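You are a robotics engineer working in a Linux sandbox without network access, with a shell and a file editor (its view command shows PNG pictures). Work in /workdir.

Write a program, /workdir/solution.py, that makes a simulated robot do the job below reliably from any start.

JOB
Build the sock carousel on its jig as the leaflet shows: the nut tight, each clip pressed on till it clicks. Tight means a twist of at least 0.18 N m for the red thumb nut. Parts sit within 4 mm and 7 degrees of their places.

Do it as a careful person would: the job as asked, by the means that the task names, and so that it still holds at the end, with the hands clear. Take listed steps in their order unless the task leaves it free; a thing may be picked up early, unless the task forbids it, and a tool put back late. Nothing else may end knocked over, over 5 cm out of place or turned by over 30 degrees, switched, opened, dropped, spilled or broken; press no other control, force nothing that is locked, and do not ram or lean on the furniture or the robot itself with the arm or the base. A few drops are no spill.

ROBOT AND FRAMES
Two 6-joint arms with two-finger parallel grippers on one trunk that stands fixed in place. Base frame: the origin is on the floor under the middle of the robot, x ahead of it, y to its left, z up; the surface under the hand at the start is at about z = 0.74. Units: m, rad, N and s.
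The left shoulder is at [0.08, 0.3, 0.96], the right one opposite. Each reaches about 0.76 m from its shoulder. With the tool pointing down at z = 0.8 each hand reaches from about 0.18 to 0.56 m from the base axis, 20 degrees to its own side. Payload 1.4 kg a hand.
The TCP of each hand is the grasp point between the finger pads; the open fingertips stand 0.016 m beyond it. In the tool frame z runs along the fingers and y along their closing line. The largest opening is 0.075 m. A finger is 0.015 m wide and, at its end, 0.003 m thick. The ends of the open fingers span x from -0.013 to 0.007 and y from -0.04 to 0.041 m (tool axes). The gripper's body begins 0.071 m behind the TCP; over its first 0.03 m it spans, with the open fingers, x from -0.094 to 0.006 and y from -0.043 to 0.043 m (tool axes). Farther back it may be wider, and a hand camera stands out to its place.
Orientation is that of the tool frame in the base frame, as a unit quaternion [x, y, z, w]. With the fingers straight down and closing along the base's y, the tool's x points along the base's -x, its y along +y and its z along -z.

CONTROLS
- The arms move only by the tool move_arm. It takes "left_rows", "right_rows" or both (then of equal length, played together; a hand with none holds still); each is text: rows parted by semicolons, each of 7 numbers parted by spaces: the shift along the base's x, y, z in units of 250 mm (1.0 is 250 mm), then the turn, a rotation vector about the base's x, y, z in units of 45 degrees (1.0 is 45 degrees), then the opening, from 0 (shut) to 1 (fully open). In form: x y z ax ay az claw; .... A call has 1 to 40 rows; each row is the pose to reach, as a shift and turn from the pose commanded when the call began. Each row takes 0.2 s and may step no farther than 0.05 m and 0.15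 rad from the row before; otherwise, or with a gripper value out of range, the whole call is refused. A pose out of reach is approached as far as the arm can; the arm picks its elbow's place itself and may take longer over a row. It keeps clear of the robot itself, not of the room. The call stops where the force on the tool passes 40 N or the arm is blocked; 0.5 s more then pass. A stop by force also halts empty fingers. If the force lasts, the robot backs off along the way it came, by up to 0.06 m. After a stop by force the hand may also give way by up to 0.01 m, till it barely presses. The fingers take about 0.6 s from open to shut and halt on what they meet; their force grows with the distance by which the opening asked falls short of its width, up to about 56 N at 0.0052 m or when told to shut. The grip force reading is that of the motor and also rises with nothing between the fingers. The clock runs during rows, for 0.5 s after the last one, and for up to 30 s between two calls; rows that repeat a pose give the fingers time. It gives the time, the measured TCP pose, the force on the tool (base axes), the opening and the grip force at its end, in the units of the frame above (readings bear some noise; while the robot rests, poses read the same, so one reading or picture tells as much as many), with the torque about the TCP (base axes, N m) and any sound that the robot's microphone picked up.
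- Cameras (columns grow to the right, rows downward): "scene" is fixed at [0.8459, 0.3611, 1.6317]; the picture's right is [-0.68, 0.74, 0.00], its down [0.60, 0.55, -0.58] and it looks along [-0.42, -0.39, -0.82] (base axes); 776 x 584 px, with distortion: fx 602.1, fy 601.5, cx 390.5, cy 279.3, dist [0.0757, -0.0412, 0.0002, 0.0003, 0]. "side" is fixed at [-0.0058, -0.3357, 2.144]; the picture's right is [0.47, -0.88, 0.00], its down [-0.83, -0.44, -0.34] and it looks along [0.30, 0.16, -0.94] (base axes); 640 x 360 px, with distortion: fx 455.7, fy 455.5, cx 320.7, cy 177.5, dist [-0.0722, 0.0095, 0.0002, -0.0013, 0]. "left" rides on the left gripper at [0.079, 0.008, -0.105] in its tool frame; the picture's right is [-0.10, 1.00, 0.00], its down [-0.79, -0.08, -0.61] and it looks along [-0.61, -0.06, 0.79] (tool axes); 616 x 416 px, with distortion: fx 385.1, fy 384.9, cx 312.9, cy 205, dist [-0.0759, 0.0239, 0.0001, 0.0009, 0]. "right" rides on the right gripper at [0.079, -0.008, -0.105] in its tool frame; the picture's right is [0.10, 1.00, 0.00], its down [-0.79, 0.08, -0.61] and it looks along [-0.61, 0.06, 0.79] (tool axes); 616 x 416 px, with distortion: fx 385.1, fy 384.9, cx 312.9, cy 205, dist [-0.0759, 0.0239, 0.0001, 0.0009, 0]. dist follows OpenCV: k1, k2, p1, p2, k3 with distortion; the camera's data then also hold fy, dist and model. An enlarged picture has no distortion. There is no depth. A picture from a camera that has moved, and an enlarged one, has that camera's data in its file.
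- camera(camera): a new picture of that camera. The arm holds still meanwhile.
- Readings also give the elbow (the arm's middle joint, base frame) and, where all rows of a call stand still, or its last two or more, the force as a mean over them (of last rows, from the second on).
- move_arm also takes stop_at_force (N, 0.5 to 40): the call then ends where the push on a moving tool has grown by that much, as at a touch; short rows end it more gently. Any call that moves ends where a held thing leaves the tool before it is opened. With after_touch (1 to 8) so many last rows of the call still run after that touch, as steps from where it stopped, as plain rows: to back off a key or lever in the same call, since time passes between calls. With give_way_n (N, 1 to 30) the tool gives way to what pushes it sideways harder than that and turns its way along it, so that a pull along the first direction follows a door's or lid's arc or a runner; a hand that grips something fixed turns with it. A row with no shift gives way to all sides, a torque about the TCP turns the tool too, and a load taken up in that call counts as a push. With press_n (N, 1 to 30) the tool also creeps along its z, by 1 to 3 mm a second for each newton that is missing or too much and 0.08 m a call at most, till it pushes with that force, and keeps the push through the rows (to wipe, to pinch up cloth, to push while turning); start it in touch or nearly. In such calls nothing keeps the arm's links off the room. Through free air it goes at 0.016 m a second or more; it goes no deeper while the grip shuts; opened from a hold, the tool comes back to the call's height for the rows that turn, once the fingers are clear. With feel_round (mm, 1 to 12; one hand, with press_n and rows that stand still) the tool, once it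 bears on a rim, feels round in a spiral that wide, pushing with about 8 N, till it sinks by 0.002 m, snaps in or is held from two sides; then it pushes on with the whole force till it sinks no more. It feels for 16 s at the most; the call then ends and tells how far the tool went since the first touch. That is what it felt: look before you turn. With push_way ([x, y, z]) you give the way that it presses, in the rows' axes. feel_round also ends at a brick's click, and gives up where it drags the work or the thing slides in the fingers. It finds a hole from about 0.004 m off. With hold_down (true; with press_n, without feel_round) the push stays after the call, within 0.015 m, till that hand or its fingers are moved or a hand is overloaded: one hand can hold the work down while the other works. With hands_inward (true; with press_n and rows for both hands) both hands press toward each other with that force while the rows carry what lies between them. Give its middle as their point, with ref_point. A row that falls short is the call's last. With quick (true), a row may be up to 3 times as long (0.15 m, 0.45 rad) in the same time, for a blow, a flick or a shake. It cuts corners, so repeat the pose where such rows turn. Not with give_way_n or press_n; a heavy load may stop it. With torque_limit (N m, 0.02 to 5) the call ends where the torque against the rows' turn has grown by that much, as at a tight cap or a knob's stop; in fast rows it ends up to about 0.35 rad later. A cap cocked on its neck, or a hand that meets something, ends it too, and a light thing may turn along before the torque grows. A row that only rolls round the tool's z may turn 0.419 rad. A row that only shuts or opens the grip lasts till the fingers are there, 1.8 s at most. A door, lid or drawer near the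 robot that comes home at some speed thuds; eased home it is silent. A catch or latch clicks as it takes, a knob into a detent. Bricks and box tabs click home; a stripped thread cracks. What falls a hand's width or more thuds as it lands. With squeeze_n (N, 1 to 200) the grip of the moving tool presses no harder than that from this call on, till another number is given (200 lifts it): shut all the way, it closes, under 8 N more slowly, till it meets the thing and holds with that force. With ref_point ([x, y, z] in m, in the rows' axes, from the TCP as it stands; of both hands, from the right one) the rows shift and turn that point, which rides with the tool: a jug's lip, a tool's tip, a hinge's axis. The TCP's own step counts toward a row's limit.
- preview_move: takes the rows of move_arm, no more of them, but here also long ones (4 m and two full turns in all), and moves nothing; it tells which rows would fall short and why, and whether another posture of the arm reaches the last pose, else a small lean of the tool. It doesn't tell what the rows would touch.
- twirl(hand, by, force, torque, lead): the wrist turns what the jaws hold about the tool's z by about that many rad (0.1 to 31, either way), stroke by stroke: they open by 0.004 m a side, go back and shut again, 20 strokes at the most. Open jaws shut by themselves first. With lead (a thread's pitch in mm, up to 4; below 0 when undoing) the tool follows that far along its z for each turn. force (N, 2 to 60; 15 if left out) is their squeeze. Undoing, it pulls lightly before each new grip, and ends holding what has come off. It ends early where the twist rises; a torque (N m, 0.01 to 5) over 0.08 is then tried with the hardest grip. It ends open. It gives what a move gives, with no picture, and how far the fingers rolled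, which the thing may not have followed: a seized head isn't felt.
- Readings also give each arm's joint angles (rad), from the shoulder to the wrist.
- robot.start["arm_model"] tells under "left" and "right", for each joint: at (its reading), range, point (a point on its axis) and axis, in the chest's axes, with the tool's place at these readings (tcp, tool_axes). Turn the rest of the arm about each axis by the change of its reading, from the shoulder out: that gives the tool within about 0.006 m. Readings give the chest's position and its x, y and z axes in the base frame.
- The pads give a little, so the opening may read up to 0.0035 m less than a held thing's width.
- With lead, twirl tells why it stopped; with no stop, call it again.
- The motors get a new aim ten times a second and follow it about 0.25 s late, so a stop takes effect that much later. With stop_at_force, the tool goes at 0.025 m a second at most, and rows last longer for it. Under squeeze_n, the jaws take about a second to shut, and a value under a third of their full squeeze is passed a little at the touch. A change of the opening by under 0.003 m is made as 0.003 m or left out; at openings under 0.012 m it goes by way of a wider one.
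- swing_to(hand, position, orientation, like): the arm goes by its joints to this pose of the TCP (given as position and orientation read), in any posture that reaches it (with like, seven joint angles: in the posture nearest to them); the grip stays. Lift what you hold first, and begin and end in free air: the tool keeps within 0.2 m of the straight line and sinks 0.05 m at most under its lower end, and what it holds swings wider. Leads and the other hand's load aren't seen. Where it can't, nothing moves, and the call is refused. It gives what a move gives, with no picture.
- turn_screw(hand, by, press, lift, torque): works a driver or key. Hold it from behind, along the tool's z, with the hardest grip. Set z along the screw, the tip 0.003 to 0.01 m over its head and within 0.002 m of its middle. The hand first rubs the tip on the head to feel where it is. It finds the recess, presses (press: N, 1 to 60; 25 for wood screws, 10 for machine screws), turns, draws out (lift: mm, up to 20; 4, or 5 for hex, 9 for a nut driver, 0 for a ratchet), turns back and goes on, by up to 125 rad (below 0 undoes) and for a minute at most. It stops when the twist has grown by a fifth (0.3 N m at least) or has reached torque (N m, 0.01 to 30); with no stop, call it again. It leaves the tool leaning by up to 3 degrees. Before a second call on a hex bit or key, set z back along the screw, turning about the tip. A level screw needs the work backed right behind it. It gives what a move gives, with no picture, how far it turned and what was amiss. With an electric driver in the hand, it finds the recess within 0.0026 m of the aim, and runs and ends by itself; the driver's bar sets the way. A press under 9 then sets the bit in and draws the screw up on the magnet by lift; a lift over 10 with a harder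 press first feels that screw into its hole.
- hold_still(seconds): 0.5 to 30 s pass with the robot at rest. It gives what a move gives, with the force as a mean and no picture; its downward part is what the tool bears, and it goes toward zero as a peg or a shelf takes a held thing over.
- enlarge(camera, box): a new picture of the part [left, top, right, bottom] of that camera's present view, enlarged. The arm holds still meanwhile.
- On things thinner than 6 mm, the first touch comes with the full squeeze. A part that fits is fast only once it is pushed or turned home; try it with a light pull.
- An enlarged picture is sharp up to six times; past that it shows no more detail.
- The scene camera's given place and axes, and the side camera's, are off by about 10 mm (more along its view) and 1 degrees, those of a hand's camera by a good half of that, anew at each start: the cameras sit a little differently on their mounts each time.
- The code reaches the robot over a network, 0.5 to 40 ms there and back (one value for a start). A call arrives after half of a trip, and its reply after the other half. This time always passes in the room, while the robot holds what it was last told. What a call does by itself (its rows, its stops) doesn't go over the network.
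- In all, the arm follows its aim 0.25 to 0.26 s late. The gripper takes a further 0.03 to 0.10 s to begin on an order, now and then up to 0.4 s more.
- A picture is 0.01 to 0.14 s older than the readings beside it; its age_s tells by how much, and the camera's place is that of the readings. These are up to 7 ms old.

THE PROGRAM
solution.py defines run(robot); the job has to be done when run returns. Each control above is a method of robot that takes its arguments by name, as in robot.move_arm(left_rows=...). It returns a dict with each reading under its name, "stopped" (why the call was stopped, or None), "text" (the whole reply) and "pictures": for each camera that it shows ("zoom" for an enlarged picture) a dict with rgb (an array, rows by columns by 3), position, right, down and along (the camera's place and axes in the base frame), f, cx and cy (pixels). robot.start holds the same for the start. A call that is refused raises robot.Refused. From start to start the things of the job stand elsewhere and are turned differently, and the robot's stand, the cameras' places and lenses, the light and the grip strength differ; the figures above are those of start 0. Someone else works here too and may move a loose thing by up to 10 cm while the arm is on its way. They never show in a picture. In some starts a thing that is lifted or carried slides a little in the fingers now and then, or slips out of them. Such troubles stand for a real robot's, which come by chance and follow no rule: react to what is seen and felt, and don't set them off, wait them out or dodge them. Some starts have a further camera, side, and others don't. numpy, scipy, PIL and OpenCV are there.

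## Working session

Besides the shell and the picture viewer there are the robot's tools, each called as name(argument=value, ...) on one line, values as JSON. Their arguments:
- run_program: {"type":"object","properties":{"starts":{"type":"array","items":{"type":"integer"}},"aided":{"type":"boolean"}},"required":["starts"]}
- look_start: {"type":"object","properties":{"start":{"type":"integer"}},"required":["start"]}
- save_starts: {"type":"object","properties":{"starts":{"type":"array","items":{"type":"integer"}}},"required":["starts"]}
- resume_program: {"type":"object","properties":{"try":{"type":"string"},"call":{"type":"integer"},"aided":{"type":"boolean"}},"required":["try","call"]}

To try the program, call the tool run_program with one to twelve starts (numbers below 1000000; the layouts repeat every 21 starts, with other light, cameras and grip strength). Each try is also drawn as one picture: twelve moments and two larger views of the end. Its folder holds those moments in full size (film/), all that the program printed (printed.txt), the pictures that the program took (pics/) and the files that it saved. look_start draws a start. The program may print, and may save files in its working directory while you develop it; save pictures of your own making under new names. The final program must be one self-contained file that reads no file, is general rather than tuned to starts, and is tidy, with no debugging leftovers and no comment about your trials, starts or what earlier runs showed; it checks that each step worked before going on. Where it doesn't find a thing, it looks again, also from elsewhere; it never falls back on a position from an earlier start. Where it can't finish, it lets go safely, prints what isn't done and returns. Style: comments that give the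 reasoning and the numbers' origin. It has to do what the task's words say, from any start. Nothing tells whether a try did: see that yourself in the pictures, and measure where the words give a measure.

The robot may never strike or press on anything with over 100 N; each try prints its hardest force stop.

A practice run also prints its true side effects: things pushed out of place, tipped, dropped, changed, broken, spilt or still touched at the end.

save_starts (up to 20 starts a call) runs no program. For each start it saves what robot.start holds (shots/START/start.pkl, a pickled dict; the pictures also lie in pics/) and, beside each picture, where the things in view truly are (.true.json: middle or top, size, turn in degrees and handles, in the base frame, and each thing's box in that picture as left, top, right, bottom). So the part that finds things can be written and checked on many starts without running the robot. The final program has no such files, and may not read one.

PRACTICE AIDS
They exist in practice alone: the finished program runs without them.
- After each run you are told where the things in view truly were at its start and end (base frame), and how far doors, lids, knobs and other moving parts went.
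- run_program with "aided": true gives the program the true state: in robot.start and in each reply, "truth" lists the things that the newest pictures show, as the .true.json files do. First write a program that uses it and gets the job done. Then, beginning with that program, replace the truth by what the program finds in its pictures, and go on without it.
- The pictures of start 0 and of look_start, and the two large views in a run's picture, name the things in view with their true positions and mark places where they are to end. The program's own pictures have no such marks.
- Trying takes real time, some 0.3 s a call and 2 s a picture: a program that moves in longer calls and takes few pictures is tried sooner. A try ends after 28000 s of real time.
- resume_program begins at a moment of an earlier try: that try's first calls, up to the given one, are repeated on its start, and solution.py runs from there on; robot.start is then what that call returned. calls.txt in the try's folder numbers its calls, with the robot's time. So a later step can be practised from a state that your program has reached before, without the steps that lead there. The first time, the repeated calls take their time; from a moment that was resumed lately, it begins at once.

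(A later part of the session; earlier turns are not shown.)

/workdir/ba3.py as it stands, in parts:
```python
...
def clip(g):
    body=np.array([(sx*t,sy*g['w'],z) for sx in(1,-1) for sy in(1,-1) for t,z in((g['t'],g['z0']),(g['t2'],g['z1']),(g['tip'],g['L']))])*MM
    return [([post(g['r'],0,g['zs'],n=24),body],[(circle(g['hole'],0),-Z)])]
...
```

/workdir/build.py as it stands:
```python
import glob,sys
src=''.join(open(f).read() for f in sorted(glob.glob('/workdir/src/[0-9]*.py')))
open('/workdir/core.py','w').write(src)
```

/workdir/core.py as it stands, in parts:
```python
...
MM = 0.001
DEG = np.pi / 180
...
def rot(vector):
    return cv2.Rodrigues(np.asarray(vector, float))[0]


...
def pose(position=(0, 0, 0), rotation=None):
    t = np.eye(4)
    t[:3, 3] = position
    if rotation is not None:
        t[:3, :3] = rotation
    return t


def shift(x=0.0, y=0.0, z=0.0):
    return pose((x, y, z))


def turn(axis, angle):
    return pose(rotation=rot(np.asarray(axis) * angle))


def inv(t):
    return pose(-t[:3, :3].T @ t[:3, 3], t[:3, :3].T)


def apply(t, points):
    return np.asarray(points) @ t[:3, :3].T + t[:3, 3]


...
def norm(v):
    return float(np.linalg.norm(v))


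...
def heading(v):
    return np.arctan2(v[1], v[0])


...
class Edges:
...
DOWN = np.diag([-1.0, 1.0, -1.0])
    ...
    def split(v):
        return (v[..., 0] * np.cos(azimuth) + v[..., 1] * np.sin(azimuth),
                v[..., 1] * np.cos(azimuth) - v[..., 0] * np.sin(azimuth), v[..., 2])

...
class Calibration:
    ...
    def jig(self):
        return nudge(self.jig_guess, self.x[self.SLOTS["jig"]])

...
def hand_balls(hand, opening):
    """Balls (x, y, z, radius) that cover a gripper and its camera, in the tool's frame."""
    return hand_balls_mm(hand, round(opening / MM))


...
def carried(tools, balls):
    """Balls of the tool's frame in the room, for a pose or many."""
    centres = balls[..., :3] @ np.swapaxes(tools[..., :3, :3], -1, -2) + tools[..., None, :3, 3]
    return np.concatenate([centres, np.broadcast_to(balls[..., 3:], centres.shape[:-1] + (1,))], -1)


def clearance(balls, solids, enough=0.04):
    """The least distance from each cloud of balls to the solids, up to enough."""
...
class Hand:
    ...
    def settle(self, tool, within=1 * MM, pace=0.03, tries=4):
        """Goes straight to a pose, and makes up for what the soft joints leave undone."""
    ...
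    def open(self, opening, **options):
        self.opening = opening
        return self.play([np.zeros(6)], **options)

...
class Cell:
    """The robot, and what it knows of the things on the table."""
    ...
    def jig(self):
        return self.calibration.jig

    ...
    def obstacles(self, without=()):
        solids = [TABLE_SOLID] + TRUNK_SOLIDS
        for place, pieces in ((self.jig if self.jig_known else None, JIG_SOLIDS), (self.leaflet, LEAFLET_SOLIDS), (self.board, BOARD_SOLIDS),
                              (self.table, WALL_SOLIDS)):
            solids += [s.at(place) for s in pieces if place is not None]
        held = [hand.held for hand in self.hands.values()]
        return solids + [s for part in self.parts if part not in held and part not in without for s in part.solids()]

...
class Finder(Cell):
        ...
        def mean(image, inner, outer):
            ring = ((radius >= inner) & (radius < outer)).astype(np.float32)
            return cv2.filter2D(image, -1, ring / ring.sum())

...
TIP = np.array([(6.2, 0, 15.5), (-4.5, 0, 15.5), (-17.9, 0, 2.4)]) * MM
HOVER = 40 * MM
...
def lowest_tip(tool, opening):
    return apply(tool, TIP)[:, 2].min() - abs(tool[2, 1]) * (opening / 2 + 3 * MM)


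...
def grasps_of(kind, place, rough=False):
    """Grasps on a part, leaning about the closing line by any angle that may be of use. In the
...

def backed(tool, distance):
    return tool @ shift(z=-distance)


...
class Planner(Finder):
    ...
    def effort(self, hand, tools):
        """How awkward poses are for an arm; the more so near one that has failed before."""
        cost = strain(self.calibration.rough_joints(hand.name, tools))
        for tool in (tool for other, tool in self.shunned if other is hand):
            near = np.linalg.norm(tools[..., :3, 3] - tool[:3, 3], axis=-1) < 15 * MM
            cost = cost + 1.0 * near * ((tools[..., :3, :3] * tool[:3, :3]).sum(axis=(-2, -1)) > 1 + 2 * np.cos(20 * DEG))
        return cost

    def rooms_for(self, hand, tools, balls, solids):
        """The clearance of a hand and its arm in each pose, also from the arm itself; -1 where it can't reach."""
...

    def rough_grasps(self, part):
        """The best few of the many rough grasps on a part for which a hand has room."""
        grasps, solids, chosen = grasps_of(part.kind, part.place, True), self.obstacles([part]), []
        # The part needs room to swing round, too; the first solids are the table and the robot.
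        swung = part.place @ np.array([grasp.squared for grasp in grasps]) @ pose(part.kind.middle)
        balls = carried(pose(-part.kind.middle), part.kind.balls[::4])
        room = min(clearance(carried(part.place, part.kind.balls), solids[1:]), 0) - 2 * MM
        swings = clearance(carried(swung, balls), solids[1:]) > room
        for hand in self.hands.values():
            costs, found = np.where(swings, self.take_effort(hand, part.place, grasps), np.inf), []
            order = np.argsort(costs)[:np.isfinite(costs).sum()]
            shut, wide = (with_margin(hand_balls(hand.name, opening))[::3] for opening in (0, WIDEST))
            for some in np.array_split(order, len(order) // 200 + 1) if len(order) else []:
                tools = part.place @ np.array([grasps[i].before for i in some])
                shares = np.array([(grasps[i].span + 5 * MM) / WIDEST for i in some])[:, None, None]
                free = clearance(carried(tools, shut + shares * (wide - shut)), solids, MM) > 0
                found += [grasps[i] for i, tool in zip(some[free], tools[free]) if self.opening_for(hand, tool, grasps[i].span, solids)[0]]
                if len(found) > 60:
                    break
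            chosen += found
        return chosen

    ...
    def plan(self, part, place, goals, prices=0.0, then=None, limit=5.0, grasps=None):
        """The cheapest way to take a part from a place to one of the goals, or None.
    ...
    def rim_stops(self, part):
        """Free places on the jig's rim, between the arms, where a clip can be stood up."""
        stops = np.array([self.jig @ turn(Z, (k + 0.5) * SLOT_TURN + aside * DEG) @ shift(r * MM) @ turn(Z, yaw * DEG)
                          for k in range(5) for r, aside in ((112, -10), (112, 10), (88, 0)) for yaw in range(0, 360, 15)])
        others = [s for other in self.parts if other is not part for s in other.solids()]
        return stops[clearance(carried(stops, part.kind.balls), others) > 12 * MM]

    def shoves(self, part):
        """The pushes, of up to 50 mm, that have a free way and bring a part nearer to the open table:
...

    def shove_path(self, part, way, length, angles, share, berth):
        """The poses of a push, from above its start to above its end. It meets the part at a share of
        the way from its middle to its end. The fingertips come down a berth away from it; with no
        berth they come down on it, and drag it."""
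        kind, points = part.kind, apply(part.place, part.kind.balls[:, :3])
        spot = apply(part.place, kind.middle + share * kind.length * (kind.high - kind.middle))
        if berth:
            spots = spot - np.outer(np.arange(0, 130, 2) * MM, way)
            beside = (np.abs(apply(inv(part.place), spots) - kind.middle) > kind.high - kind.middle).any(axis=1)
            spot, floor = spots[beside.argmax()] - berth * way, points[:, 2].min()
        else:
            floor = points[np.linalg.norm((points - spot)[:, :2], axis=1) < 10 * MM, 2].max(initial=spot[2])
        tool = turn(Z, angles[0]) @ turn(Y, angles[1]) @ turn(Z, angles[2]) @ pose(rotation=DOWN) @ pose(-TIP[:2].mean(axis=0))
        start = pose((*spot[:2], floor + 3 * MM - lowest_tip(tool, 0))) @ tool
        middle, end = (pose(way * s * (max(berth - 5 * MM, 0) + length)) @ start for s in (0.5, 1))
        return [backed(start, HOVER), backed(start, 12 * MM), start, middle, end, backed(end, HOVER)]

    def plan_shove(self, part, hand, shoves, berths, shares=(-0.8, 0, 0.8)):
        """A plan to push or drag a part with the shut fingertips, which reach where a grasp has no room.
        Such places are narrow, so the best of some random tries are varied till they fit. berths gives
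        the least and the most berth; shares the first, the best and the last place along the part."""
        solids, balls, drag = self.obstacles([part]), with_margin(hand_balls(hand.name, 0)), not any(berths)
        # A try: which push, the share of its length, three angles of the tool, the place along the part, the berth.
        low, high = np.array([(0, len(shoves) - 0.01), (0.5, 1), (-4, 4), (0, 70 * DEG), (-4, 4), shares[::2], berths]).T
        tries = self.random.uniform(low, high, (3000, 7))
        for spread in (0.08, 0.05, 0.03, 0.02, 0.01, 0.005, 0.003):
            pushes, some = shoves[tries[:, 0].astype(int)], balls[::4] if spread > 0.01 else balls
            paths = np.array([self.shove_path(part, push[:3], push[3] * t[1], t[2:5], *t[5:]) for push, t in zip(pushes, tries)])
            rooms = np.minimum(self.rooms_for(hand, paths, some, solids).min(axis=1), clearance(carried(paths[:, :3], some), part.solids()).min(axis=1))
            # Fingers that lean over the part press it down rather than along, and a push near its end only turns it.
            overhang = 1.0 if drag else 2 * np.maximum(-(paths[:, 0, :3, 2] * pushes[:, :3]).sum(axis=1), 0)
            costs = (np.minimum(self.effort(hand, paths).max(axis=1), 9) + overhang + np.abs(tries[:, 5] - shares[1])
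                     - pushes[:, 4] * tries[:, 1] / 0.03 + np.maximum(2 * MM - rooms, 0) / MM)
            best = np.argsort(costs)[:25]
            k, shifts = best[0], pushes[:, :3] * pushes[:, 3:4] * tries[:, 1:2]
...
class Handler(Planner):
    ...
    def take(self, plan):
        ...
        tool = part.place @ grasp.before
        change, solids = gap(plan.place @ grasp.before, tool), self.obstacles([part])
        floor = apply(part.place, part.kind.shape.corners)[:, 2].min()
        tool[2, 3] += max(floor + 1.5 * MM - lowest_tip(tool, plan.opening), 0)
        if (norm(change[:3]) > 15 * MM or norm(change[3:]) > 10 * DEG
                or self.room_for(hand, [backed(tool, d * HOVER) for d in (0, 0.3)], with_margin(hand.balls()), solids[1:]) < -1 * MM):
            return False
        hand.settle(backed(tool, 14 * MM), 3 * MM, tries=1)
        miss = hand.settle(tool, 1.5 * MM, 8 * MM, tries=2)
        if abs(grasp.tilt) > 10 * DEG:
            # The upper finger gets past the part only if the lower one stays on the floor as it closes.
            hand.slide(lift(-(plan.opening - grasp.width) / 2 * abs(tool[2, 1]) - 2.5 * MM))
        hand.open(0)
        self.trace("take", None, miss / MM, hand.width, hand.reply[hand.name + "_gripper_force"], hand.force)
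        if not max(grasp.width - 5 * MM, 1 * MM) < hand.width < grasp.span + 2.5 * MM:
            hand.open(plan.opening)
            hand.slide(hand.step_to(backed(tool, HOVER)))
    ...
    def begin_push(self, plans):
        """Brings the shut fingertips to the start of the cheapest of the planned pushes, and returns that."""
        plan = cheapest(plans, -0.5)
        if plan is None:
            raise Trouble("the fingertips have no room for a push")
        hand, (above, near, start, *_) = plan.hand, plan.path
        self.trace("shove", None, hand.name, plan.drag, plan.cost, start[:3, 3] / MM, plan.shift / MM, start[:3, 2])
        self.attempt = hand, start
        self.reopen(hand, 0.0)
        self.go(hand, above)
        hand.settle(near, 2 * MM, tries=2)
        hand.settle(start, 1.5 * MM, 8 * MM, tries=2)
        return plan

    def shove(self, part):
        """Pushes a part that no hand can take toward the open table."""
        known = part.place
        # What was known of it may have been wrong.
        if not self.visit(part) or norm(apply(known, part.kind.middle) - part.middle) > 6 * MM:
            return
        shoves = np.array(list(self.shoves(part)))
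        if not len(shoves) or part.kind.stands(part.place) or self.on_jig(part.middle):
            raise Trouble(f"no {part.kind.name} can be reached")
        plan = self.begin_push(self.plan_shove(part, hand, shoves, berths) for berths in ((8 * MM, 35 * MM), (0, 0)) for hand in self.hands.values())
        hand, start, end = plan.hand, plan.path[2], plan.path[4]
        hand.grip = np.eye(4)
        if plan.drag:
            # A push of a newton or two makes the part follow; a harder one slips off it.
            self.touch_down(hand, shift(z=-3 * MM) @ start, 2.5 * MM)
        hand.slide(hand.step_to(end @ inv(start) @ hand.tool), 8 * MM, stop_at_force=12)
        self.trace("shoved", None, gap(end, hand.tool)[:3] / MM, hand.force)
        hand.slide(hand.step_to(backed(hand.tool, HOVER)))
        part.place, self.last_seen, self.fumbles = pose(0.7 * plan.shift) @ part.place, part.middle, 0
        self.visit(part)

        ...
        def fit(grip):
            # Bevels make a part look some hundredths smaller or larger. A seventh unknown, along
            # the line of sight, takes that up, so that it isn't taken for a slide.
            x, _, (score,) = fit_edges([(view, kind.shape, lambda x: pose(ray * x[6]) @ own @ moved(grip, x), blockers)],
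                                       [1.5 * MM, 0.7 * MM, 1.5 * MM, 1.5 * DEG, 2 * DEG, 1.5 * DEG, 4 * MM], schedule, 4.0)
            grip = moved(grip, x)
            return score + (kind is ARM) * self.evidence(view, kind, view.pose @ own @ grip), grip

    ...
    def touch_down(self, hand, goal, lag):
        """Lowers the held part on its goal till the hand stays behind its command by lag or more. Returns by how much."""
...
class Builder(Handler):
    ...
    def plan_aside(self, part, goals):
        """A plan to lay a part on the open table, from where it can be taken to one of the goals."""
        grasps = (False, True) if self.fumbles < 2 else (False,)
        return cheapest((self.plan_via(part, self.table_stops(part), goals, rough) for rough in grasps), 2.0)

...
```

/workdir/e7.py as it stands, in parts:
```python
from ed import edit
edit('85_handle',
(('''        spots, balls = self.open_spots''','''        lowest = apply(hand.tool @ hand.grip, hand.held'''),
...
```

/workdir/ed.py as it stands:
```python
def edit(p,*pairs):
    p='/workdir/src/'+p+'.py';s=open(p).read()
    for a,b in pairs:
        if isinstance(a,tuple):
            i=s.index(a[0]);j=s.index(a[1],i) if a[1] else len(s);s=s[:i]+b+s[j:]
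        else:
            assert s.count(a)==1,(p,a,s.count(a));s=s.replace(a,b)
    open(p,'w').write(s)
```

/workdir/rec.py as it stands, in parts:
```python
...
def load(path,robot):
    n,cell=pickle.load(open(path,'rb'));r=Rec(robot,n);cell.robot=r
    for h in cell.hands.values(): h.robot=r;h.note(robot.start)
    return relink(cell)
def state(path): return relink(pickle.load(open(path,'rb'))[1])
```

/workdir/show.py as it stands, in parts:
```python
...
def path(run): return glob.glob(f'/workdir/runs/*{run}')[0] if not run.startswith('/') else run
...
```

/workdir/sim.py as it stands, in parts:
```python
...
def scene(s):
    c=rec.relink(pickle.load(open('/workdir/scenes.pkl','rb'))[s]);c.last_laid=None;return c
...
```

```bash
cd /workdir && cat > e1.py <<'EOF'
from ed import edit
edit('80_plan',
('''def backed(tool, distance):''','''def bare(balls):
    """With no margin at all; the balls stand out from the gripper's body by 5 mm."""
    return np.c_[balls[:, :3], np.maximum(balls[:, 3] - 5 * MM, 0)]


def backed(tool, distance):'''),
('''    def rough_grasps(self, part):
        """The best few of the many rough grasps on a part for which a hand has room."""
        grasps, solids, chosen = grasps_of(part.kind, part.place, True), self.obstacles([part]), []
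''','''    def rough_grasps(self, part, without=(), enough=60):
        """The best few of the many rough grasps on a part for which a hand has room."""
        grasps, solids, chosen = grasps_of(part.kind, part.place, True), self.obstacles([part, *without]), []
'''),
('if len(found) > 60:','if len(found) >= enough:'),
(('    def shove_path(',None),'''    def shove_path(self, part, way, length, angles, share, berth):
        """The poses of a push, from above its start to above its end. It meets the part at a share of
        the way from its middle to its end. The fingertips come down a berth away from it."""
        kind = part.kind
        spots = apply(part.place, kind.middle + share * kind.length * (kind.high - kind.middle)) - np.outer(np.arange(0, 130, 2) * MM, way)
        beside = (np.abs(apply(inv(part.place), spots) - kind.middle) > kind.high - kind.middle).any(axis=1)
        spot, floor = spots[beside.argmax()] - berth * way, apply(part.place, kind.balls[:, :3])[:, 2].min()
        tool = turn(Z, angles[0]) @ turn(Y, angles[1]) @ turn(Z, angles[2]) @ pose(rotation=DOWN) @ pose(-TIP[:2].mean(axis=0))
        start = pose((*spot[:2], floor + 3 * MM - lowest_tip(tool, 0))) @ tool
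        middle, end = (pose(way * s * (berth - 5 * MM + length)) @ start for s in (0.5, 1))
        return [backed(start, HOVER), backed(start, 12 * MM), start, middle, end, backed(end, HOVER)]

    def plan_shove(self, part, hand, shoves, berths, shares=(-0.8, 0, 0.8), cover=with_margin):
        """A plan to push a part with the shut fingertips, which reach where a grasp has no room. Such
        places are narrow, so the best of some random tries are varied till they fit. berths gives the
        least and the most berth; shares the first, the best and the last place along the part."""
        solids, balls = self.obstacles([part]), cover(hand_balls(hand.name, 0))
        # A try: which push, the share of its length, three angles of the tool, the place along the part, the berth.
        low, high = np.array([(0, len(shoves) - 0.01), (0.5, 1), (-4, 4), (0, 70 * DEG), (-4, 4), shares[::2], berths]).T
        tries = self.random.uniform(low, high, (3000, 7))
        for spread in (0.08, 0.05, 0.03, 0.02, 0.01, 0.005, 0.003):
            pushes, some = shoves[tries[:, 0].astype(int)], balls[::4] if spread > 0.01 else balls
            paths = np.array([self.shove_path(part, push[:3], push[3] * t[1], t[2:5], *t[5:]) for push, t in zip(pushes, tries)])
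            rooms = np.minimum(self.rooms_for(hand, paths, some, solids).min(axis=1), clearance(carried(paths[:, :3], some), part.solids()).min(axis=1))
            # Fingers that lean over the part press it down rather than along, and a push near its end only turns it.
            overhang = 2 * np.maximum(-(paths[:, 0, :3, 2] * pushes[:, :3]).sum(axis=1), 0)
            costs = (np.minimum(self.effort(hand, paths).max(axis=1), 9) + overhang + np.abs(tries[:, 5] - shares[1])
                     - pushes[:, 4] * tries[:, 1] / 0.03 + np.maximum(2.5 * MM - rooms, 0) / MM)
            best = np.argsort(costs)[:25]
            k, shifts = best[0], pushes[:, :3] * pushes[:, 3:4] * tries[:, 1:2]
            varied = tries[best] + spread * (high - low) * self.random.normal(size=(16, 25, 7))
            tries = np.vstack([tries[best], *np.clip(varied, low, high)])
        return SimpleNamespace(cost=costs[k] + (cover is bare), hand=hand, path=paths[k], shift=shifts[k], room=rooms[k]) if rooms[k] > 0 else None
'''))
edit('85_handle',
("hand.name, plan.drag, plan.cost,","hand.name, plan.room / MM, plan.cost,"),
('''        plan = self.begin_push(self.plan_shove(part, hand, shoves, berths) for berths in ((8 * MM, 35 * MM), (0, 0)) for hand in self.hands.values())
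        hand, start, end = plan.hand, plan.path[2], plan.path[4]
        hand.grip = np.eye(4)
        if plan.drag:
            # A push of a newton or two makes the part follow; a harder one slips off it.
            self.touch_down(hand, shift(z=-3 * MM) @ start, 2.5 * MM)
''','''        plan = self.begin_push(self.plan_shove(part, hand, shoves, (5 * MM, 35 * MM), cover=cover)
                               for cover in (with_margin, bare) for hand in self.hands.values())
        hand, start, end = plan.hand, plan.path[2], plan.path[4]
'''),
("miss = hand.settle(tool, 1.5 * MM, 8 * MM, tries=2)","miss = hand.settle(tool, 1.5 * MM, 4 * MM, tries=2)"),
("hand.settle(start, 1.5 * MM, 8 * MM, tries=2)","hand.settle(start, 1.5 * MM, 4 * MM, tries=2)"))
EOF
python e1.py && python build.py && cat > a8.py <<'EOF'
from dev import *
import rec,sys,time
Cell.trace=lambda *a:None
def show(c,p,tag):
    t=time.time();g=c.rough_grasps(p);g2=c.rough_grasps(p,[q for q in c.parts if not q.fitted],1)
    print(tag,p.kind.name,p.middle.round(3),'rough',len(g),len(g2),round(time.time()-t,1))
    sh=np.array(list(c.shoves(p)));print(' shoves',len(sh))
    if len(sh):
      for cover in (with_margin,bare):
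        for h in c.hands.values():
          for rep in range(2):
            t=time.time();s=c.plan_shove(p,h,sh,(.005,.035),cover=cover)
            if s: print('  ',cover.__name__,h.name,round(s.cost,2),'room',round(s.room/MM,1),'by',(s.shift/MM).round(),'at',(s.path[2][:3,3]/MM).round(),s.path[2][:3,2].round(2),round(time.time()-t))
for f,spot in (('runs/033_start60/state116.pkl',(.18,-.132)),('runs/033_start63/state956.pkl',(.605,-.125)),('runs/033_start63/trouble1238.pkl',(.605,-.125))):
    try: c=rec.state(f)
    except Exception as e: print(e);continue
    p=min([q for q in c.parts if not q.fitted],key=lambda q:norm(q.middle[:2]-spot));show(c,p,f)
EOF
ls runs/033_start60/state*.pkl | head -3; OMP_NUM_THREADS=1 python a8.py
```

```text
runs/033_start60/state0.pkl
runs/033_start60/state116.pkl
runs/033_start60/state140.pkl
runs/033_start60/state116.pkl blue clip [ 0.182 -0.131  0.748] rough 0 0 1.1
 shoves 6
   bare left 1.4 room 1.9 by [  5. -29.   0.] at [ 196. -104.  760.] [-0.22 -0.13 -0.97] 3
   bare left 1.7 room 1.6 by [  5. -26.   0.] at [ 195. -103.  760.] [-0.24 -0.2  -0.95] 3
   bare right 3.12 room 0.9 by [  5. -27.   0.] at [196. -99. 760.] [-0.23  0.28 -0.93] 3
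   bare right 1.94 room 1.7 by [  6. -32.   0.] at [ 195. -118.  760.] [-0.23  0.26 -0.94] 3
runs/033_start63/state956.pkl blue clip [ 0.604 -0.122  0.747] rough 0 0 0.7
 shoves 3
runs/033_start63/trouble1238.pkl blue clip [ 0.604 -0.14   0.747] rough 1 1 1.1
 shoves 3
   bare right 2.23 room 2.5 by [-14. -23.   0.] at [ 623. -124.  758.] [ 0.24  0.63 -0.74] 5
   bare right 2.6 room 2.7 by [-12. -20.   0.] at [ 629. -108.  758.] [ 0.26  0.73 -0.63] 4
```

```bash
cd /workdir && cat > a9.py <<'EOF'
from dev import *
import rec,sys,time,glob
Cell.trace=lambda *a:None
for f in sorted(glob.glob('runs/033_start63/state*.pkl'),key=lambda s:int(s.split('state')[1][:-4]))[1::4]+glob.glob('runs/0*_start42/state1??.pkl')+glob.glob('runs/0*_start21/state1??.pkl'):
    try: c=rec.state(f)
    except Exception as e: print(f,e);continue
    p=min([q for q in c.parts if not q.fitted],key=lambda q:norm(q.middle[:2]-(.605,-.125)))
    print(f,p.kind.name,p.middle.round(3),round(heading(p.place[:3,2])/DEG),len(c.rough_grasps(p)),len(c.rough_grasps(p,[q for q in c.parts if not q.fitted])),'jig',c.jig[:3,3].round(3),'leaf',c.leaflet[:2,3].round(3),round(heading(c.leaflet[:3,0])/DEG))
EOF
OMP_NUM_THREADS=1 python a9.py; grep -n "plan blue\|shove" runs/033_start63/trace.txt | cut -c1-170 | tail -32; ls runs/033_start63 | head -20
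```

```text
runs/033_start63/state111.pkl blue clip [ 0.604 -0.122  0.747] -96 0 0 jig [ 0.466 -0.099  0.82 ] leaf [ 0.674 -0.035] 0
runs/033_start63/state257.pkl blue clip [ 0.604 -0.122  0.747] -96 0 0 jig [ 0.466 -0.099  0.82 ] leaf [ 0.674 -0.035] 0
runs/033_start63/state434.pkl blue clip [ 0.604 -0.122  0.747] -96 0 0 jig [ 0.466 -0.099  0.82 ] leaf [ 0.674 -0.035] 0
runs/033_start63/state603.pkl blue clip [ 0.604 -0.122  0.747] -96 0 0 jig [ 0.466 -0.099  0.82 ] leaf [ 0.674 -0.035] 0
runs/033_start63/state836.pkl blue clip [ 0.604 -0.122  0.747] -96 0 0 jig [ 0.466 -0.099  0.82 ] leaf [ 0.674 -0.035] 0
runs/033_start63/state1238.pkl blue clip [ 0.604 -0.14   0.747] -100 1 1 jig [ 0.466 -0.099  0.82 ] leaf [ 0.674 -0.035] 0
runs/029_start42/state166.pkl blue clip [ 0.612 -0.253  0.747] -55 92 94 jig [ 0.465 -0.1    0.82 ] leaf [ 0.673 -0.04 ] -1
runs/029_start42/state129.pkl blue clip [ 0.612 -0.253  0.747] -55 93 95 jig [ 0.465 -0.1    0.82 ] leaf [ 0.673 -0.04 ] -1
runs/029_start42/state147.pkl blue clip [ 0.612 -0.253  0.747] -55 93 95 jig [ 0.465 -0.1    0.82 ] leaf [ 0.673 -0.04 ] -1
runs/029_start42/state107.pkl blue clip [ 0.612 -0.253  0.747] -55 107 109 jig [ 0.465 -0.1    0.82 ] leaf [ 0.673 -0.04 ] -1
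runs/027_start21/state182.pkl blue clip [ 0.613 -0.124  0.747] -76 0 0 jig [ 0.465 -0.099  0.82 ] leaf [ 0.674 -0.038] -1
runs/027_start21/state153.pkl blue clip [ 0.613 -0.124  0.747] -76 0 0 jig [ 0.465 -0.099  0.82 ] leaf [ 0.674 -0.038] -1
503:1025 shove right True 0.274 [ 603.7 -147.3  773.6] [ -8.6 -48.9   0. ] [ 0.2  0.7 -0.7]
504:1034 shoved [-0.8  2.  -7.6] [ 7.8 -0.4 -2.5]
507:1038 plan blue clip False 0.013 right [-12.   0.   0.] [-11.1  -0.   38.1] 0.031 [406.4 -11.2 828.4] [312.   80.  748.8]
510:1041 plan blue clip False 0.013 left [-12.   0.   0.] [-11.1  -0.   38.1] 0.031 [362.8 116.7 747.1] [352.  440.  748.8]
513:1045 plan blue clip False 1.396 right [-12.   0.   0.] [-11.3   0.   41.3] 0.031 [303.3  66.2 747.1] [ 413.6 -198.1  820. ]
519:1064 plan blue clip True 0.374 right [-30.   0.   0.] [-4.6 -0.  36.9] 0.031 [ 413.6 -198.1  848. ] [510.7  16.8 831.2]
561:1119 shove right True 0.391 [ 601.2 -155.5  768.5] [ -8.5 -48.    0. ] [ 0.2  0.8 -0.6]
562:1126 shoved [ -0.8   4.6 -13.1] [ 8.3 -0.5 -0.6]
566:1133 shove right True 0.214 [ 602.5 -143.7  770.6] [ -7.4 -42.1   0. ] [ 0.2  0.9 -0.5]
567:1139 shoved [-1.8  3.7 -7.2] [-2.   1.3  0.2]
571:1145 shove right True 0.532 [ 601.2 -155.5  768.4] [ -7.2 -40.9   0. ] [ 0.2  0.7 -0.6]
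572:1152 shoved [ -0.4   3.5 -10.3] [ 0.8  1.2 -0.2]
577:1159 shove right True 0.559 [ 599.9 -154.9  768.9] [ -4.9 -27.9   0. ] [ 0.2  0.8 -0.5]
578:1166 shoved [ 0.7 -0.  -6.5] [-0.1 -0.6  0.4]
583:1174 shove right True -0.01 [ 600.4 -153.8  767.4] [ -8.2 -46.3   0. ] [ 0.2  0.8 -0.6]
584:1180 shoved [ 1.9 -0.8 -9.2] [ 4.4 -0.4 -1. ]
588:1187 shove right True 0.227 [ 600.8 -154.4  770.2] [ -7.2 -40.6   0. ] [ 0.2  0.6 -0.7]
589:1193 shoved [-0.6  3.  -8.2] [-2.   0.4  0.4]
593:1200 shove right True 0.086 [ 601.7 -150.   770.3] [-14.8 -25.7   0. ] [ 0.2  0.8 -0.5]
594:1206 shoved [ -4.9   4.  -11. ] [ 4.9 -0.3 -2.1]
599:1214 shove right True 0.039 [ 600.7 -156.9  768.5] [ -7.7 -43.8   0. ] [ 0.2  0.8 -0.6]
600:1221 shoved [ 0.9  0.1 -8.5] [ 0.6  0.  -0.2]
604:1228 shove right True -0.018 [ 601.6 -152.4  770.8] [ -7.8 -44.4   0. ] [ 0.2  0.8 -0.5]
605:1235 shoved [-0.6  1.1 -8.2] [-3.3  1.6  0.2]
611:1242 shove right True 0.085 [ 601.4 -152.4  772.6] [ -7.9 -44.6   0. ] [ 0.1  0.8 -0.6]
612:1249 shoved [-2.9 -0.2 -9.5] [ 5.  -0.1 -1.9]
616:1256 shove right True 0.507 [ 600.  -160.7  770.5] [ -6.1 -34.5   0. ] [ 0.1  0.6 -0.8]
617:1264 shoved [ 1.3  4.2 -5.3] [ 2.4 -0.6  0. ]
620:1269 plan blue clip False 4.007 right [30. 30. 24.] [-10.1  -0.   32.9] 0.038 [ 608.3 -143.5  746. ] [ 364.2 -546.   748.8]
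626:1290 plan blue clip False 0.51 right [18.  0.  0.] [-11.1  -0.   43.3] 0.031 [ 340.  -560.   747.3] [ 450.6 -210.2  820. ]
632:1306 plan blue clip True 0.461 right [-36.   0.   0.] [-5.5  0.  36.4] 0.031 [ 450.6 -210.2  848. ] [ 589.3 -106.9  831.2]
678:1365 shove right False 0.485 [511.1 -48.  839.8] [-1.5  0.6  0. ] [ 0.1  0.4 -0.9]
calls.txt
end.pkl
film
film.png
log.pkl
pics
printed.txt
solution.py
state0.pkl
state111.pkl
state1111.pkl
state1238.pkl
state133.pkl
state1350.pkl
state154.pkl
state202.pkl
state257.pkl
state281.pkl
state330.pkl
state427.pkl
```

View /workdir/start0/pics/000_scene.png

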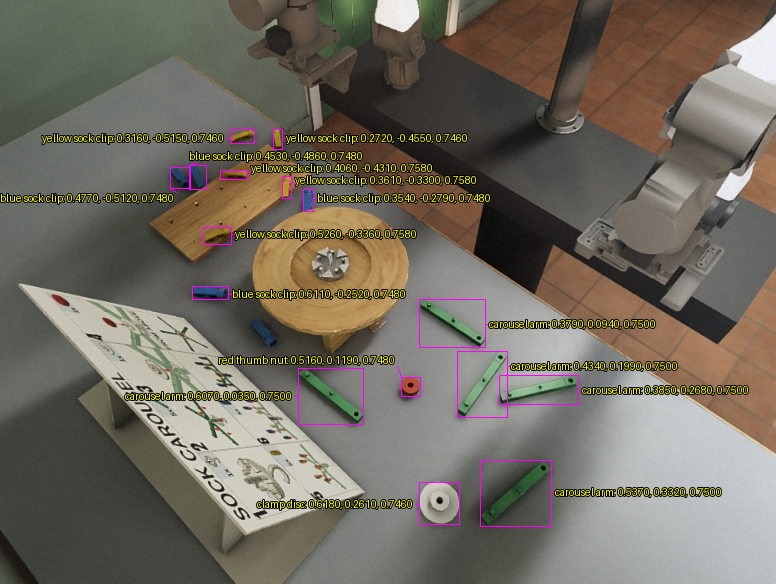

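```bash
cd /workdir && grep -n "_SOLIDS\|^RIM\|^STAND\|^JIG_TOP\|^TABLE" -A2 src/45_things.py | head -70; cat a4.py; grep -n "shove\|TROUBLE" runs/027_start21/trace.txt | cut -c1-150 | head; grep -n "plan blue" runs/029_start42/trace.txt runs/027_start21/trace.txt| cut -c1-190
```

```text
5:TABLE = 0.74
6:JIG_TOP = TABLE + 80 * MM
7-SLOT_TURN = 72 * DEG
8-PIN_RADIUS, PIN_TOP, STUD_TOP = 21.0, 9.0, 33.0
--
18:RIM = Shape([post(128.2, -10.4, -2, n=96)], [(circle(65.9, -2, n=64), Z)])
19:STAND = Shape([post(100, -80, -10)])
20-SHELF = Shape([block(-90, 165, -437, 437, 817, 880)])
21-
--
145:JIG_SOLIDS = [solid_post(130, -12, 0), solid_post(117, -80, -12), solid_post(31.5, 0, 6), solid_post(24, 0, 9), solid_post(4, 0, 35)]
146:LEAFLET_SOLIDS = [solid_box(0, 6, -215, 215, -10, 310).at(shift(z=8 * MM) @ LEAFLET_LEAN), solid_box(0, 190, -215, 215, 0, 10),
147-                  solid_box(90, 190, -150, 150, 0, 160)]
148:BOARD_SOLIDS = [solid_box(-145, 145, -64, 64, 0, BOARD_TOP)] + [solid_post(3.5, BOARD_TOP, 21, x, y)
149-                                                               for x in range(-116, 117, 58) for y in (-36, 36)]
150-# The walls behind the table and to its right, from the jig's middle.
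151:WALL_SOLIDS = [solid_box(570, 900, -900, 900, 0, 1500), solid_box(-300, 900, -1100, -760, 0, 1500)]
152-# The robot's own shelf, with 5 mm to spare since the arm refuses to come near it, and the mast on it.
153:TRUNK_SOLIDS = [solid_box(-90, 170, -442, 442, 812, 885), solid_post(45, 880, 1800, -20)]
from dev import *
import rec,time,sys,core
Cell.trace=lambda *a:None
def search(self,part,hand,shoves,berths,shares,balls,N=3000):
        solids=self.obstacles([part])
        low, high = np.array([(0, len(shoves) - 0.01), (0.5, 1), (-4, 4), (0, 70 * DEG), (-4, 4), shares[::2], berths]).T
        tries = self.random.uniform(low, high, (N, 7))
        for spread in (0.08, 0.05, 0.03, 0.02, 0.01,.01, 0.005,.005, 0.003,.002):
            pushes, some = shoves[tries[:, 0].astype(int)], balls[::4] if spread > 0.01 else balls
            paths = np.array([self.shove_path(part, push[:3], push[3] * t[1], t[2:5], *t[5:]) for push, t in zip(pushes, tries)])
            r1=self.rooms_for(hand, paths, some, solids);r2=clearance(carried(paths[:, :3], some), part.solids())
            rooms = np.minimum(r1.min(axis=1),r2 .min(axis=1))
            costs = -rooms
            best = np.argsort(costs)[:25]
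            k, shifts = best[0], pushes[:, :3] * pushes[:, 3:4] * tries[:, 1:2];t=tries[k]
            varied = tries[best] + spread * (high - low) * self.random.normal(size=(16, 25, 7))
            tries = np.vstack([tries[best], *np.clip(varied, low, high)])
        P=paths[k]
        print(hand.name,(r1[k]/MM).round(1),(r2[k]/MM).round(1),(shifts[k]/MM).round(),'share,berth',t[5:].round(3),(P[2][:3,3]/MM).round(),P[2][:3,2].round(2),P[2][:3,0].round(2),flush=True)
for n in sys.argv[1:]:
  c=rec.state(f'runs/033_start60/state{n}.pkl')
  e=rec.state('runs/033_start60/trouble873.pkl');q=e.loose(BLUE)[0]
  p=min(c.loose(BLUE),key=lambda p:norm(p.middle-q.middle));p.place=q.place
  sh=np.array(list(c.shoves(p)));print(n)
  for h in c.hands.values():
    for sh_ in ((-.9,0,-.5),(-.5,0,0),(0,0,.9)):
      search(c,p,h,sh,(.004,.025),sh_,hand_balls(h.name,0))
68:153 TROUBLE the arm doesn't go on
runs/029_start42/trace.txt:350:667 plan blue clip False 0.055 right [-18.   0.   0.] [-11.3   0.   37.1] 0.031 [ 356.4 -278.9  747.8] [315.8  26.  748.8]
runs/029_start42/trace.txt:356:682 plan blue clip False 0.003 left [6. 0. 0.] [-10.7  -0.   41.3] 0.031 [340.   40.  747.3] [ 355.1 -119.6  820. ]
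runs/029_start42/trace.txt:362:698 plan blue clip True 0.0 right [0. 0. 0.] [-0.5  0.  38. ] 0.031 [ 355.1 -119.6  848. ] [367.6 -22.2 831.2]
runs/029_start42/trace.txt:379:721 plan blue clip False 0.543 right [-12.   0.   8.] [-9.9  0.  14.7] 0.032 [ 614.1 -250.9  746.7] [ 312.  -560.   748.8]
runs/029_start42/trace.txt:385:737 plan blue clip False 0.043 right [12.  0.  0.] [-11.    0.   42.3] 0.031 [ 340.  -560.   747.3] [ 543.2 -180.8  820. ]
runs/029_start42/trace.txt:391:753 plan blue clip True 0.03 right [-18.   0.   0.] [-2.6  0.  37.7] 0.031 [ 543.2 -180.8  848. ] [ 363.3 -168.   831.2]
runs/029_start42/trace.txt:419:789 plan blue clip False 0.586 right [-24.   0.   0.] [-11.7   0.   43.3] 0.027 [ 454.5 -487.   748.1] [ 412.8 -199.   820. ]
runs/029_start42/trace.txt:425:803 plan blue clip True 0.009 right [6. 0. 0.] [ 1.5  0.  37.9] 0.031 [ 412.8 -199.   848. ] [ 497.1 -217.7  831.2]
runs/029_start42/trace.txt:458:846 plan blue clip False 0.787 right [12.  0.  0.] [-11.    0.   42.3] 0.031 [ 478.4 -513.4  747.1] [ 449.8 -211.1  820. ]
runs/029_start42/trace.txt:464:862 plan blue clip True 0.355 right [-30.   0.   0.] [-4.6 -0.  36.9] 0.031 [ 449.8 -211.1  848. ] [507.8  14.4 831.2]
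runs/029_start42/trace.txt:519:927 plan blue clip False 1.176 left [-30.   0.   0.] [ 0.  10.1 29.6] 0.031 [529.6   1.5 829.6] [412.9  -1.3 820. ]
runs/029_start42/trace.txt:522:930 plan blue clip False 0.431 left [-30.   0.   0.] [ 0.  10.2 35.6] 0.031 [534.2  -3.7 828. ] [474.  495.8 748.5]
runs/029_start42/trace.txt:525:933 plan blue clip False 0.74 left [-30.   0.   0.] [11.5 -0.  44.3] 0.031 [542.2 -20.1 836.3] [438.3 -16.5 820. ]
runs/029_start42/trace.txt:530:945 plan blue clip False 0.811 right [-24. -30.  -8.] [-11.3   0.   36.1] 0.043 [517.4  -2.  828.4] [355.8 106.  748.8]
runs/029_start42/trace.txt:534:954 plan blue clip False 0.642 left [-24.   0.   0.] [ 0.  10.2 29.8] 0.031 [527.7  11.  827.8] [392.  120.  748.5]
runs/029_start42/trace.txt:541:969 plan blue clip False 0.305 left [6. 0. 0.] [ 0.   9.9 41.7] 0.031 [420. 120. 748.] [449.9  10.7 820. ]
runs/029_start42/trace.txt:544:972 plan blue clip False 0.51 right [36.  0.  0.] [ 0.   9.  46.4] 0.031 [407.2 122.  747.9] [449.9  10.7 820. ]
runs/029_start42/trace.txt:550:986 plan blue clip False 0.449 right [-6.  0.  0.] [ 0.  10.  25.6] 0.031 [ 358.7 -134.   829.5] [ 366.  -584.2  748.5]
runs/029_start42/trace.txt:553:989 plan blue clip False 0.74 left [-30.   0.   0.] [-11.5   0.   44.3] 0.031 [ 357.7 -131.2  833.7] [438.3 -16.5 820. ]
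runs/029_start42/trace.txt:559:996 plan blue clip False 2.848 left [-36. -30. -24.] [-10.    0.   21.8] 0.038 [ 375.3 -146.6  828.6] [326.  544.2 748.8]
runs/029_start42/trace.txt:561:999 plan blue clip False 0.3 left [6. 0. 0.] [ 0.   9.9 41.7] 0.031 [443.8  59.3 748.3] [449.9  10.7 820. ]
runs/029_start42/trace.txt:563:1001 plan blue clip False 1.01 left [12.  0.  0.] [-9.8  0.  16.1] 0.031 [404.3 143.2 745.8] [449.9  10.7 820. ]
runs/029_start42/trace.txt:567:1007 plan blue clip False 0.391 right [18.  0.  0.] [ 0.   9.9 43.7] 0.031 [338.9  88.  748.1] [ 377.4 -100.1  820. ]
runs/029_start42/trace.txt:573:1024 plan blue clip True 0.297 left [-30.   0.   0.] [ 0.   4.6 36.9] 0.031 [ 377.4 -100.1  848. ] [509.2  17.7 831.2]
runs/029_start42/trace.txt:600:1070 plan blue clip True 0.346 left [-30.   0.   0.] [ 0.   4.6 36.9] 0.031 [500. 520. 768.] [527.3  10.7 831.2]
runs/029_start42/trace.txt:631:1117 plan blue clip True 0.963 right [-48.   0.   0.] [ 0.   7.1 35.1] 0.031 [460. 240. 768.] [ 586.6 -123.9  831.2]
runs/029_start42/trace.txt:661:1162 plan blue clip True 0.42 right [-30.   0.   0.] [-4.6  0.  36.9] 0.031 [ 420. -520.  768.] [ 586.6 -123.9  831.2]
runs/029_start42/trace.txt:687:1205 plan blue clip True 0.834 right [-48.   0.   0.] [ 0.  -7.1 35.1] 0.031 [ 460. -280.  768.] [517.8  14.9 831.2]
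runs/029_start42/trace.txt:713:1248 plan blue clip True 0.517 right [36.  0.  0.] [ 0.  -6.3 35.8] 0.031 [ 412.8 -199.   848. ] [517.8  14.9 831.2]
runs/029_start42/trace.txt:748:1298 plan blue clip True 0.508 right [-36.   0.   0.] [-0.  -5.5 36.4] 0.031 [ 300. -240.  768.] [499.5  20.7 831.2]
runs/029_start42/trace.txt:772:1335 plan blue clip True 0.466 right [-36.   0.   0.] [ 5.5 -0.  36.4] 0.031 [ 377.4 -100.1  848. ] [587.8 -96.9 831.2]
```

```bash
cd /workdir && cat > a4.py <<'EOF'
from dev import *
import rec,time,sys,core
Cell.trace=lambda *a:None
def search(self,part,hand,shoves,berths,shares,balls,N=3000):
        solids=self.obstacles([part])
        low, high = np.array([(0, len(shoves) - 0.01), (0.5, 1), (-4, 4), (0, 70 * DEG), (-4, 4), shares[::2], berths]).T
        tries = self.random.uniform(low, high, (N, 7))
        for spread in (0.08, 0.05, 0.03, 0.02, 0.01,.01, 0.005,.005, 0.003,.002):
            pushes, some = shoves[tries[:, 0].astype(int)], balls[::4] if spread > 0.01 else balls
            paths = np.array([self.shove_path(part, push[:3], push[3] * t[1], t[2:5], *t[5:]) for push, t in zip(pushes, tries)])
            r1=self.rooms_for(hand, paths, some, solids);r2=clearance(carried(paths[:, :3], some), part.solids())
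            rooms = np.minimum(r1.min(axis=1),r2 .min(axis=1))
            costs = -rooms
            best = np.argsort(costs)[:25]
            k, shifts = best[0], pushes[:, :3] * pushes[:, 3:4] * tries[:, 1:2];t=tries[k]
            varied = tries[best] + spread * (high - low) * self.random.normal(size=(16, 25, 7))
            tries = np.vstack([tries[best], *np.clip(varied, low, high)])
        P=paths[k];lim=np.argmin([clearance(carried(P,balls),[s]).min() for s in solids[1:]])+1
        print(hand.name,(r1[k]/MM).round(1),(r2[k]/MM).round(1),(shifts[k]/MM).round(),'share,berth',t[5:].round(3),(P[2][:3,3]/MM).round(),P[2][:3,2].round(2),P[2][:3,0].round(2),'lim',lim,flush=True)
c=rec.state(sys.argv[1])
p=min([q for q in c.parts if not q.fitted],key=lambda q:norm(q.middle[:2]-(.605,-.125)))
if len(sys.argv)>2: c.parts=[q for q in c.parts if q.fitted or q is p]
print(np.array(list(c.shoves(p))).round(3))
for a in (-90,90,0):
  sh=np.array([[*(rot(Z*(a+d)*DEG)@X),.03,.03] for d in (-20,0,20)])
  for h in c.hands.values():
      search(c,p,h,sh,(.005,.03),(-.8,0,.8),bare(hand_balls(h.name,0)))
EOF
export OMP_NUM_THREADS=1; python a4.py runs/033_start63/state111.pkl x > o1.txt & python a4.py runs/033_start63/state956.pkl > o2.txt; wait; cat o1.txt o2.txt
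```

```text
[[-0.174 -0.985  0.     0.05   0.046]
 [ 0.174 -0.985  0.     0.05   0.034]
 [ 0.5   -0.866  0.     0.05   0.018]]
left [ 2.8 -0.4 -6.4 -6.4 -7.2 -4.4] [40.  33.5 22.4] [  8. -21.   0.] share,berth [-0.467  0.023] [587. -58. 754.] [ 0.37 -0.78 -0.5 ] [-0.79 -0.55  0.27] lim 4
right [-1.5  1.2 -1.1 -1.1 -1.1  6.6] [10.4 -1.1 -0.9] [-10. -27.   0.] share,berth [-0.078  0.013] [616. -94. 757.] [ 0.18  0.81 -0.56] [-0.75 -0.26 -0.61] lim 3
left [-21.5 -22.9 -22.2 -23.  -22.2 -19.4] [ 5.8 -3.1 -3.8] [-10.  28.   0.] share,berth [-0.765  0.022] [ 614. -129.  756.] [ 0.49 -0.74 -0.46] [-0.19  0.42 -0.89] lim 4
right [28.  13.3  3.5  3.5  3.5  8.8] [40.  31.6 24.9] [ 0. 23.  0.] share,berth [-0.677  0.028] [ 604. -188.  758.] [ 0.22  0.54 -0.81] [-0.88  0.48  0.08] lim 3
left [-17.9 -17.  -17.  -16.7 -16.7 -12.8] [40.  23.5 13.8] [26. -9.  0.] share,berth [-0.767  0.017] [575. -78. 752.] [ 0.43 -0.83 -0.37] [-0.82 -0.53  0.23] lim 4
right [12.5  4.5  3.4  3.4  3.4 23.8] [39.7 12.7  3.7] [21.  8.  0.] share,berth [0.798 0.009] [ 582. -163.  756.] [ 0.2   0.77 -0.6 ] [-0.97  0.08 -0.23] lim 3
[[-0.174 -0.985  0.     0.05   0.046]
 [ 0.174 -0.985  0.     0.05   0.034]
 [ 0.5   -0.866  0.     0.05   0.018]]
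left [ -2.4  -7.2  -9.1 -10.5 -10.5  -5.8] [40.  20.2  9.9] [ -6. -16.   0.] share,berth [-0.789  0.011] [610. -70. 757.] [ 0.17 -0.85 -0.49] [ 0.27  0.52 -0.81] lim 4
right [-0.1  3.1  0.4  0.4  0.4  7.5] [11.3 -0.1  0.2] [ -6. -18.   0.] share,berth [0.588 0.02 ] [619. -98. 757.] [ 0.21  0.79 -0.58] [-0.76 -0.24 -0.6 ] lim 3
left [-17.8 -19.2 -18.8 -18.8 -18.8 -12.8] [ 6.8 -5.1 -6. ] [-9. 25.  0.] share,berth [-0.74  0.01] [ 611. -119.  756.] [ 0.42 -0.77 -0.48] [-0.16  0.46 -0.87] lim 4
right [4.2 9.1 3.5 3.5 3.5 4.7] [40.  18.3 10.6] [-7. 20.  0.] share,berth [0.796 0.015] [ 607. -176.  758.] [ 0.2   0.56 -0.8 ] [-0.68  0.67  0.3 ] lim 58
left [ -9.9 -17.1 -19.1 -18.8 -18.8  -3.8] [40.  16.4  8.6] [19. -7.  0.] share,berth [-0.779  0.011] [585. -80. 756.] [ 0.16 -0.89 -0.43] [ 0.27  0.46 -0.84] lim 4
right [ 3.9  3.5  3.5  3.5  3.5 15.8] [35.4  9.5  3.8] [21.  8.  0.] share,berth [0.665 0.009] [ 583. -157.  758.] [ 0.16  0.58 -0.8 ] [-0.6   0.7   0.39] lim 48
```

```bash
cd /workdir && cat > a9.py <<'EOF'
from dev import *
import rec,sys,time,glob,core
Cell.trace=lambda *a:None
wm=core.with_margin
for f in ('runs/033_start63/state111.pkl','runs/033_start63/state956.pkl','runs/027_start21/state182.pkl','runs/033_start60/state116.pkl'):
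  c=rec.state(f);spot=(.605,-.125) if '60' not in f else (.18,-.132)
  p=min([q for q in c.parts if not q.fitted],key=lambda q:norm(q.middle[:2]-spot))
  for name,fn in (('margin',wm),('none',lambda b:b),('half',lambda b:np.c_[b[:,:3],np.maximum(b[:,3]-.0025,0)]),('bare',bare)):
    core.with_margin=fn
    g=c.rough_grasps(p,[q for q in c.parts if not q.fitted])
    print(f,name,len(g),[(round(x.lean/DEG),round(x.swivel/DEG),round(x.tilt/DEG),round(x.cost,1)) for x in sorted(g,key=lambda x:x.cost)[:4]])
    if g:
        pl=c.plan_aside(p,c.rim_stops(p));print('    plan',pl and (pl.hand.name,round(pl.cost,1),np.round([pl.grasp.lean/DEG,pl.grasp.swivel/DEG,pl.grasp.tilt/DEG]),pl.opening))
EOF
OMP_NUM_THREADS=1 python a9.py; python - <<'EOF'
import glob,json
for f in sorted(glob.glob('/workdir/shots/*/pics/*scene.true.json')+glob.glob('/workdir/shots/*/*scene.true.json')):
    s=int(f.split('/')[3])
    if s%21 in (0,18):
        d=json.load(open(f));print(s,type(d), f)
EOF
ls shots | tr '\n' ' '
```

```text
runs/033_start63/state111.pkl margin 0 []
runs/033_start63/state111.pkl none 0 []
runs/033_start63/state111.pkl half 0 []
runs/033_start63/state111.pkl bare 0 []
runs/033_start63/state956.pkl margin 0 []
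runs/033_start63/state956.pkl none 0 []
runs/033_start63/state956.pkl half 0 []
runs/033_start63/state956.pkl bare 0 []
runs/027_start21/state182.pkl margin 0 []
runs/027_start21/state182.pkl none 1 [(18, 15, 24, np.float64(1.6))]
    plan None
runs/027_start21/state182.pkl half 4 [(36, -15, 8, np.float64(0.5)), (30, 0, 24, np.float64(1.6)), (18, 15, 24, np.float64(1.6)), (36, 0, 24, np.float64(1.6))]
    plan None
runs/027_start21/state182.pkl bare 5 [(36, -15, 8, np.float64(0.5)), (36, 0, 24, np.float64(1.5)), (30, 0, 24, np.float64(1.6)), (18, 15, 24, np.float64(1.6))]
    plan None
runs/033_start60/state116.pkl margin 0 []
runs/033_start60/state116.pkl none 0 []
runs/033_start60/state116.pkl half 0 []
runs/033_start60/state116.pkl bare 0 []
0 <class 'dict'> /workdir/shots/0/pics/000_scene.true.json
18 <class 'dict'> /workdir/shots/18/pics/000_scene.true.json
0 1 10 11 12 13 14 15 16 17 18 19 2 3 4 5 6 7 8 9 
```

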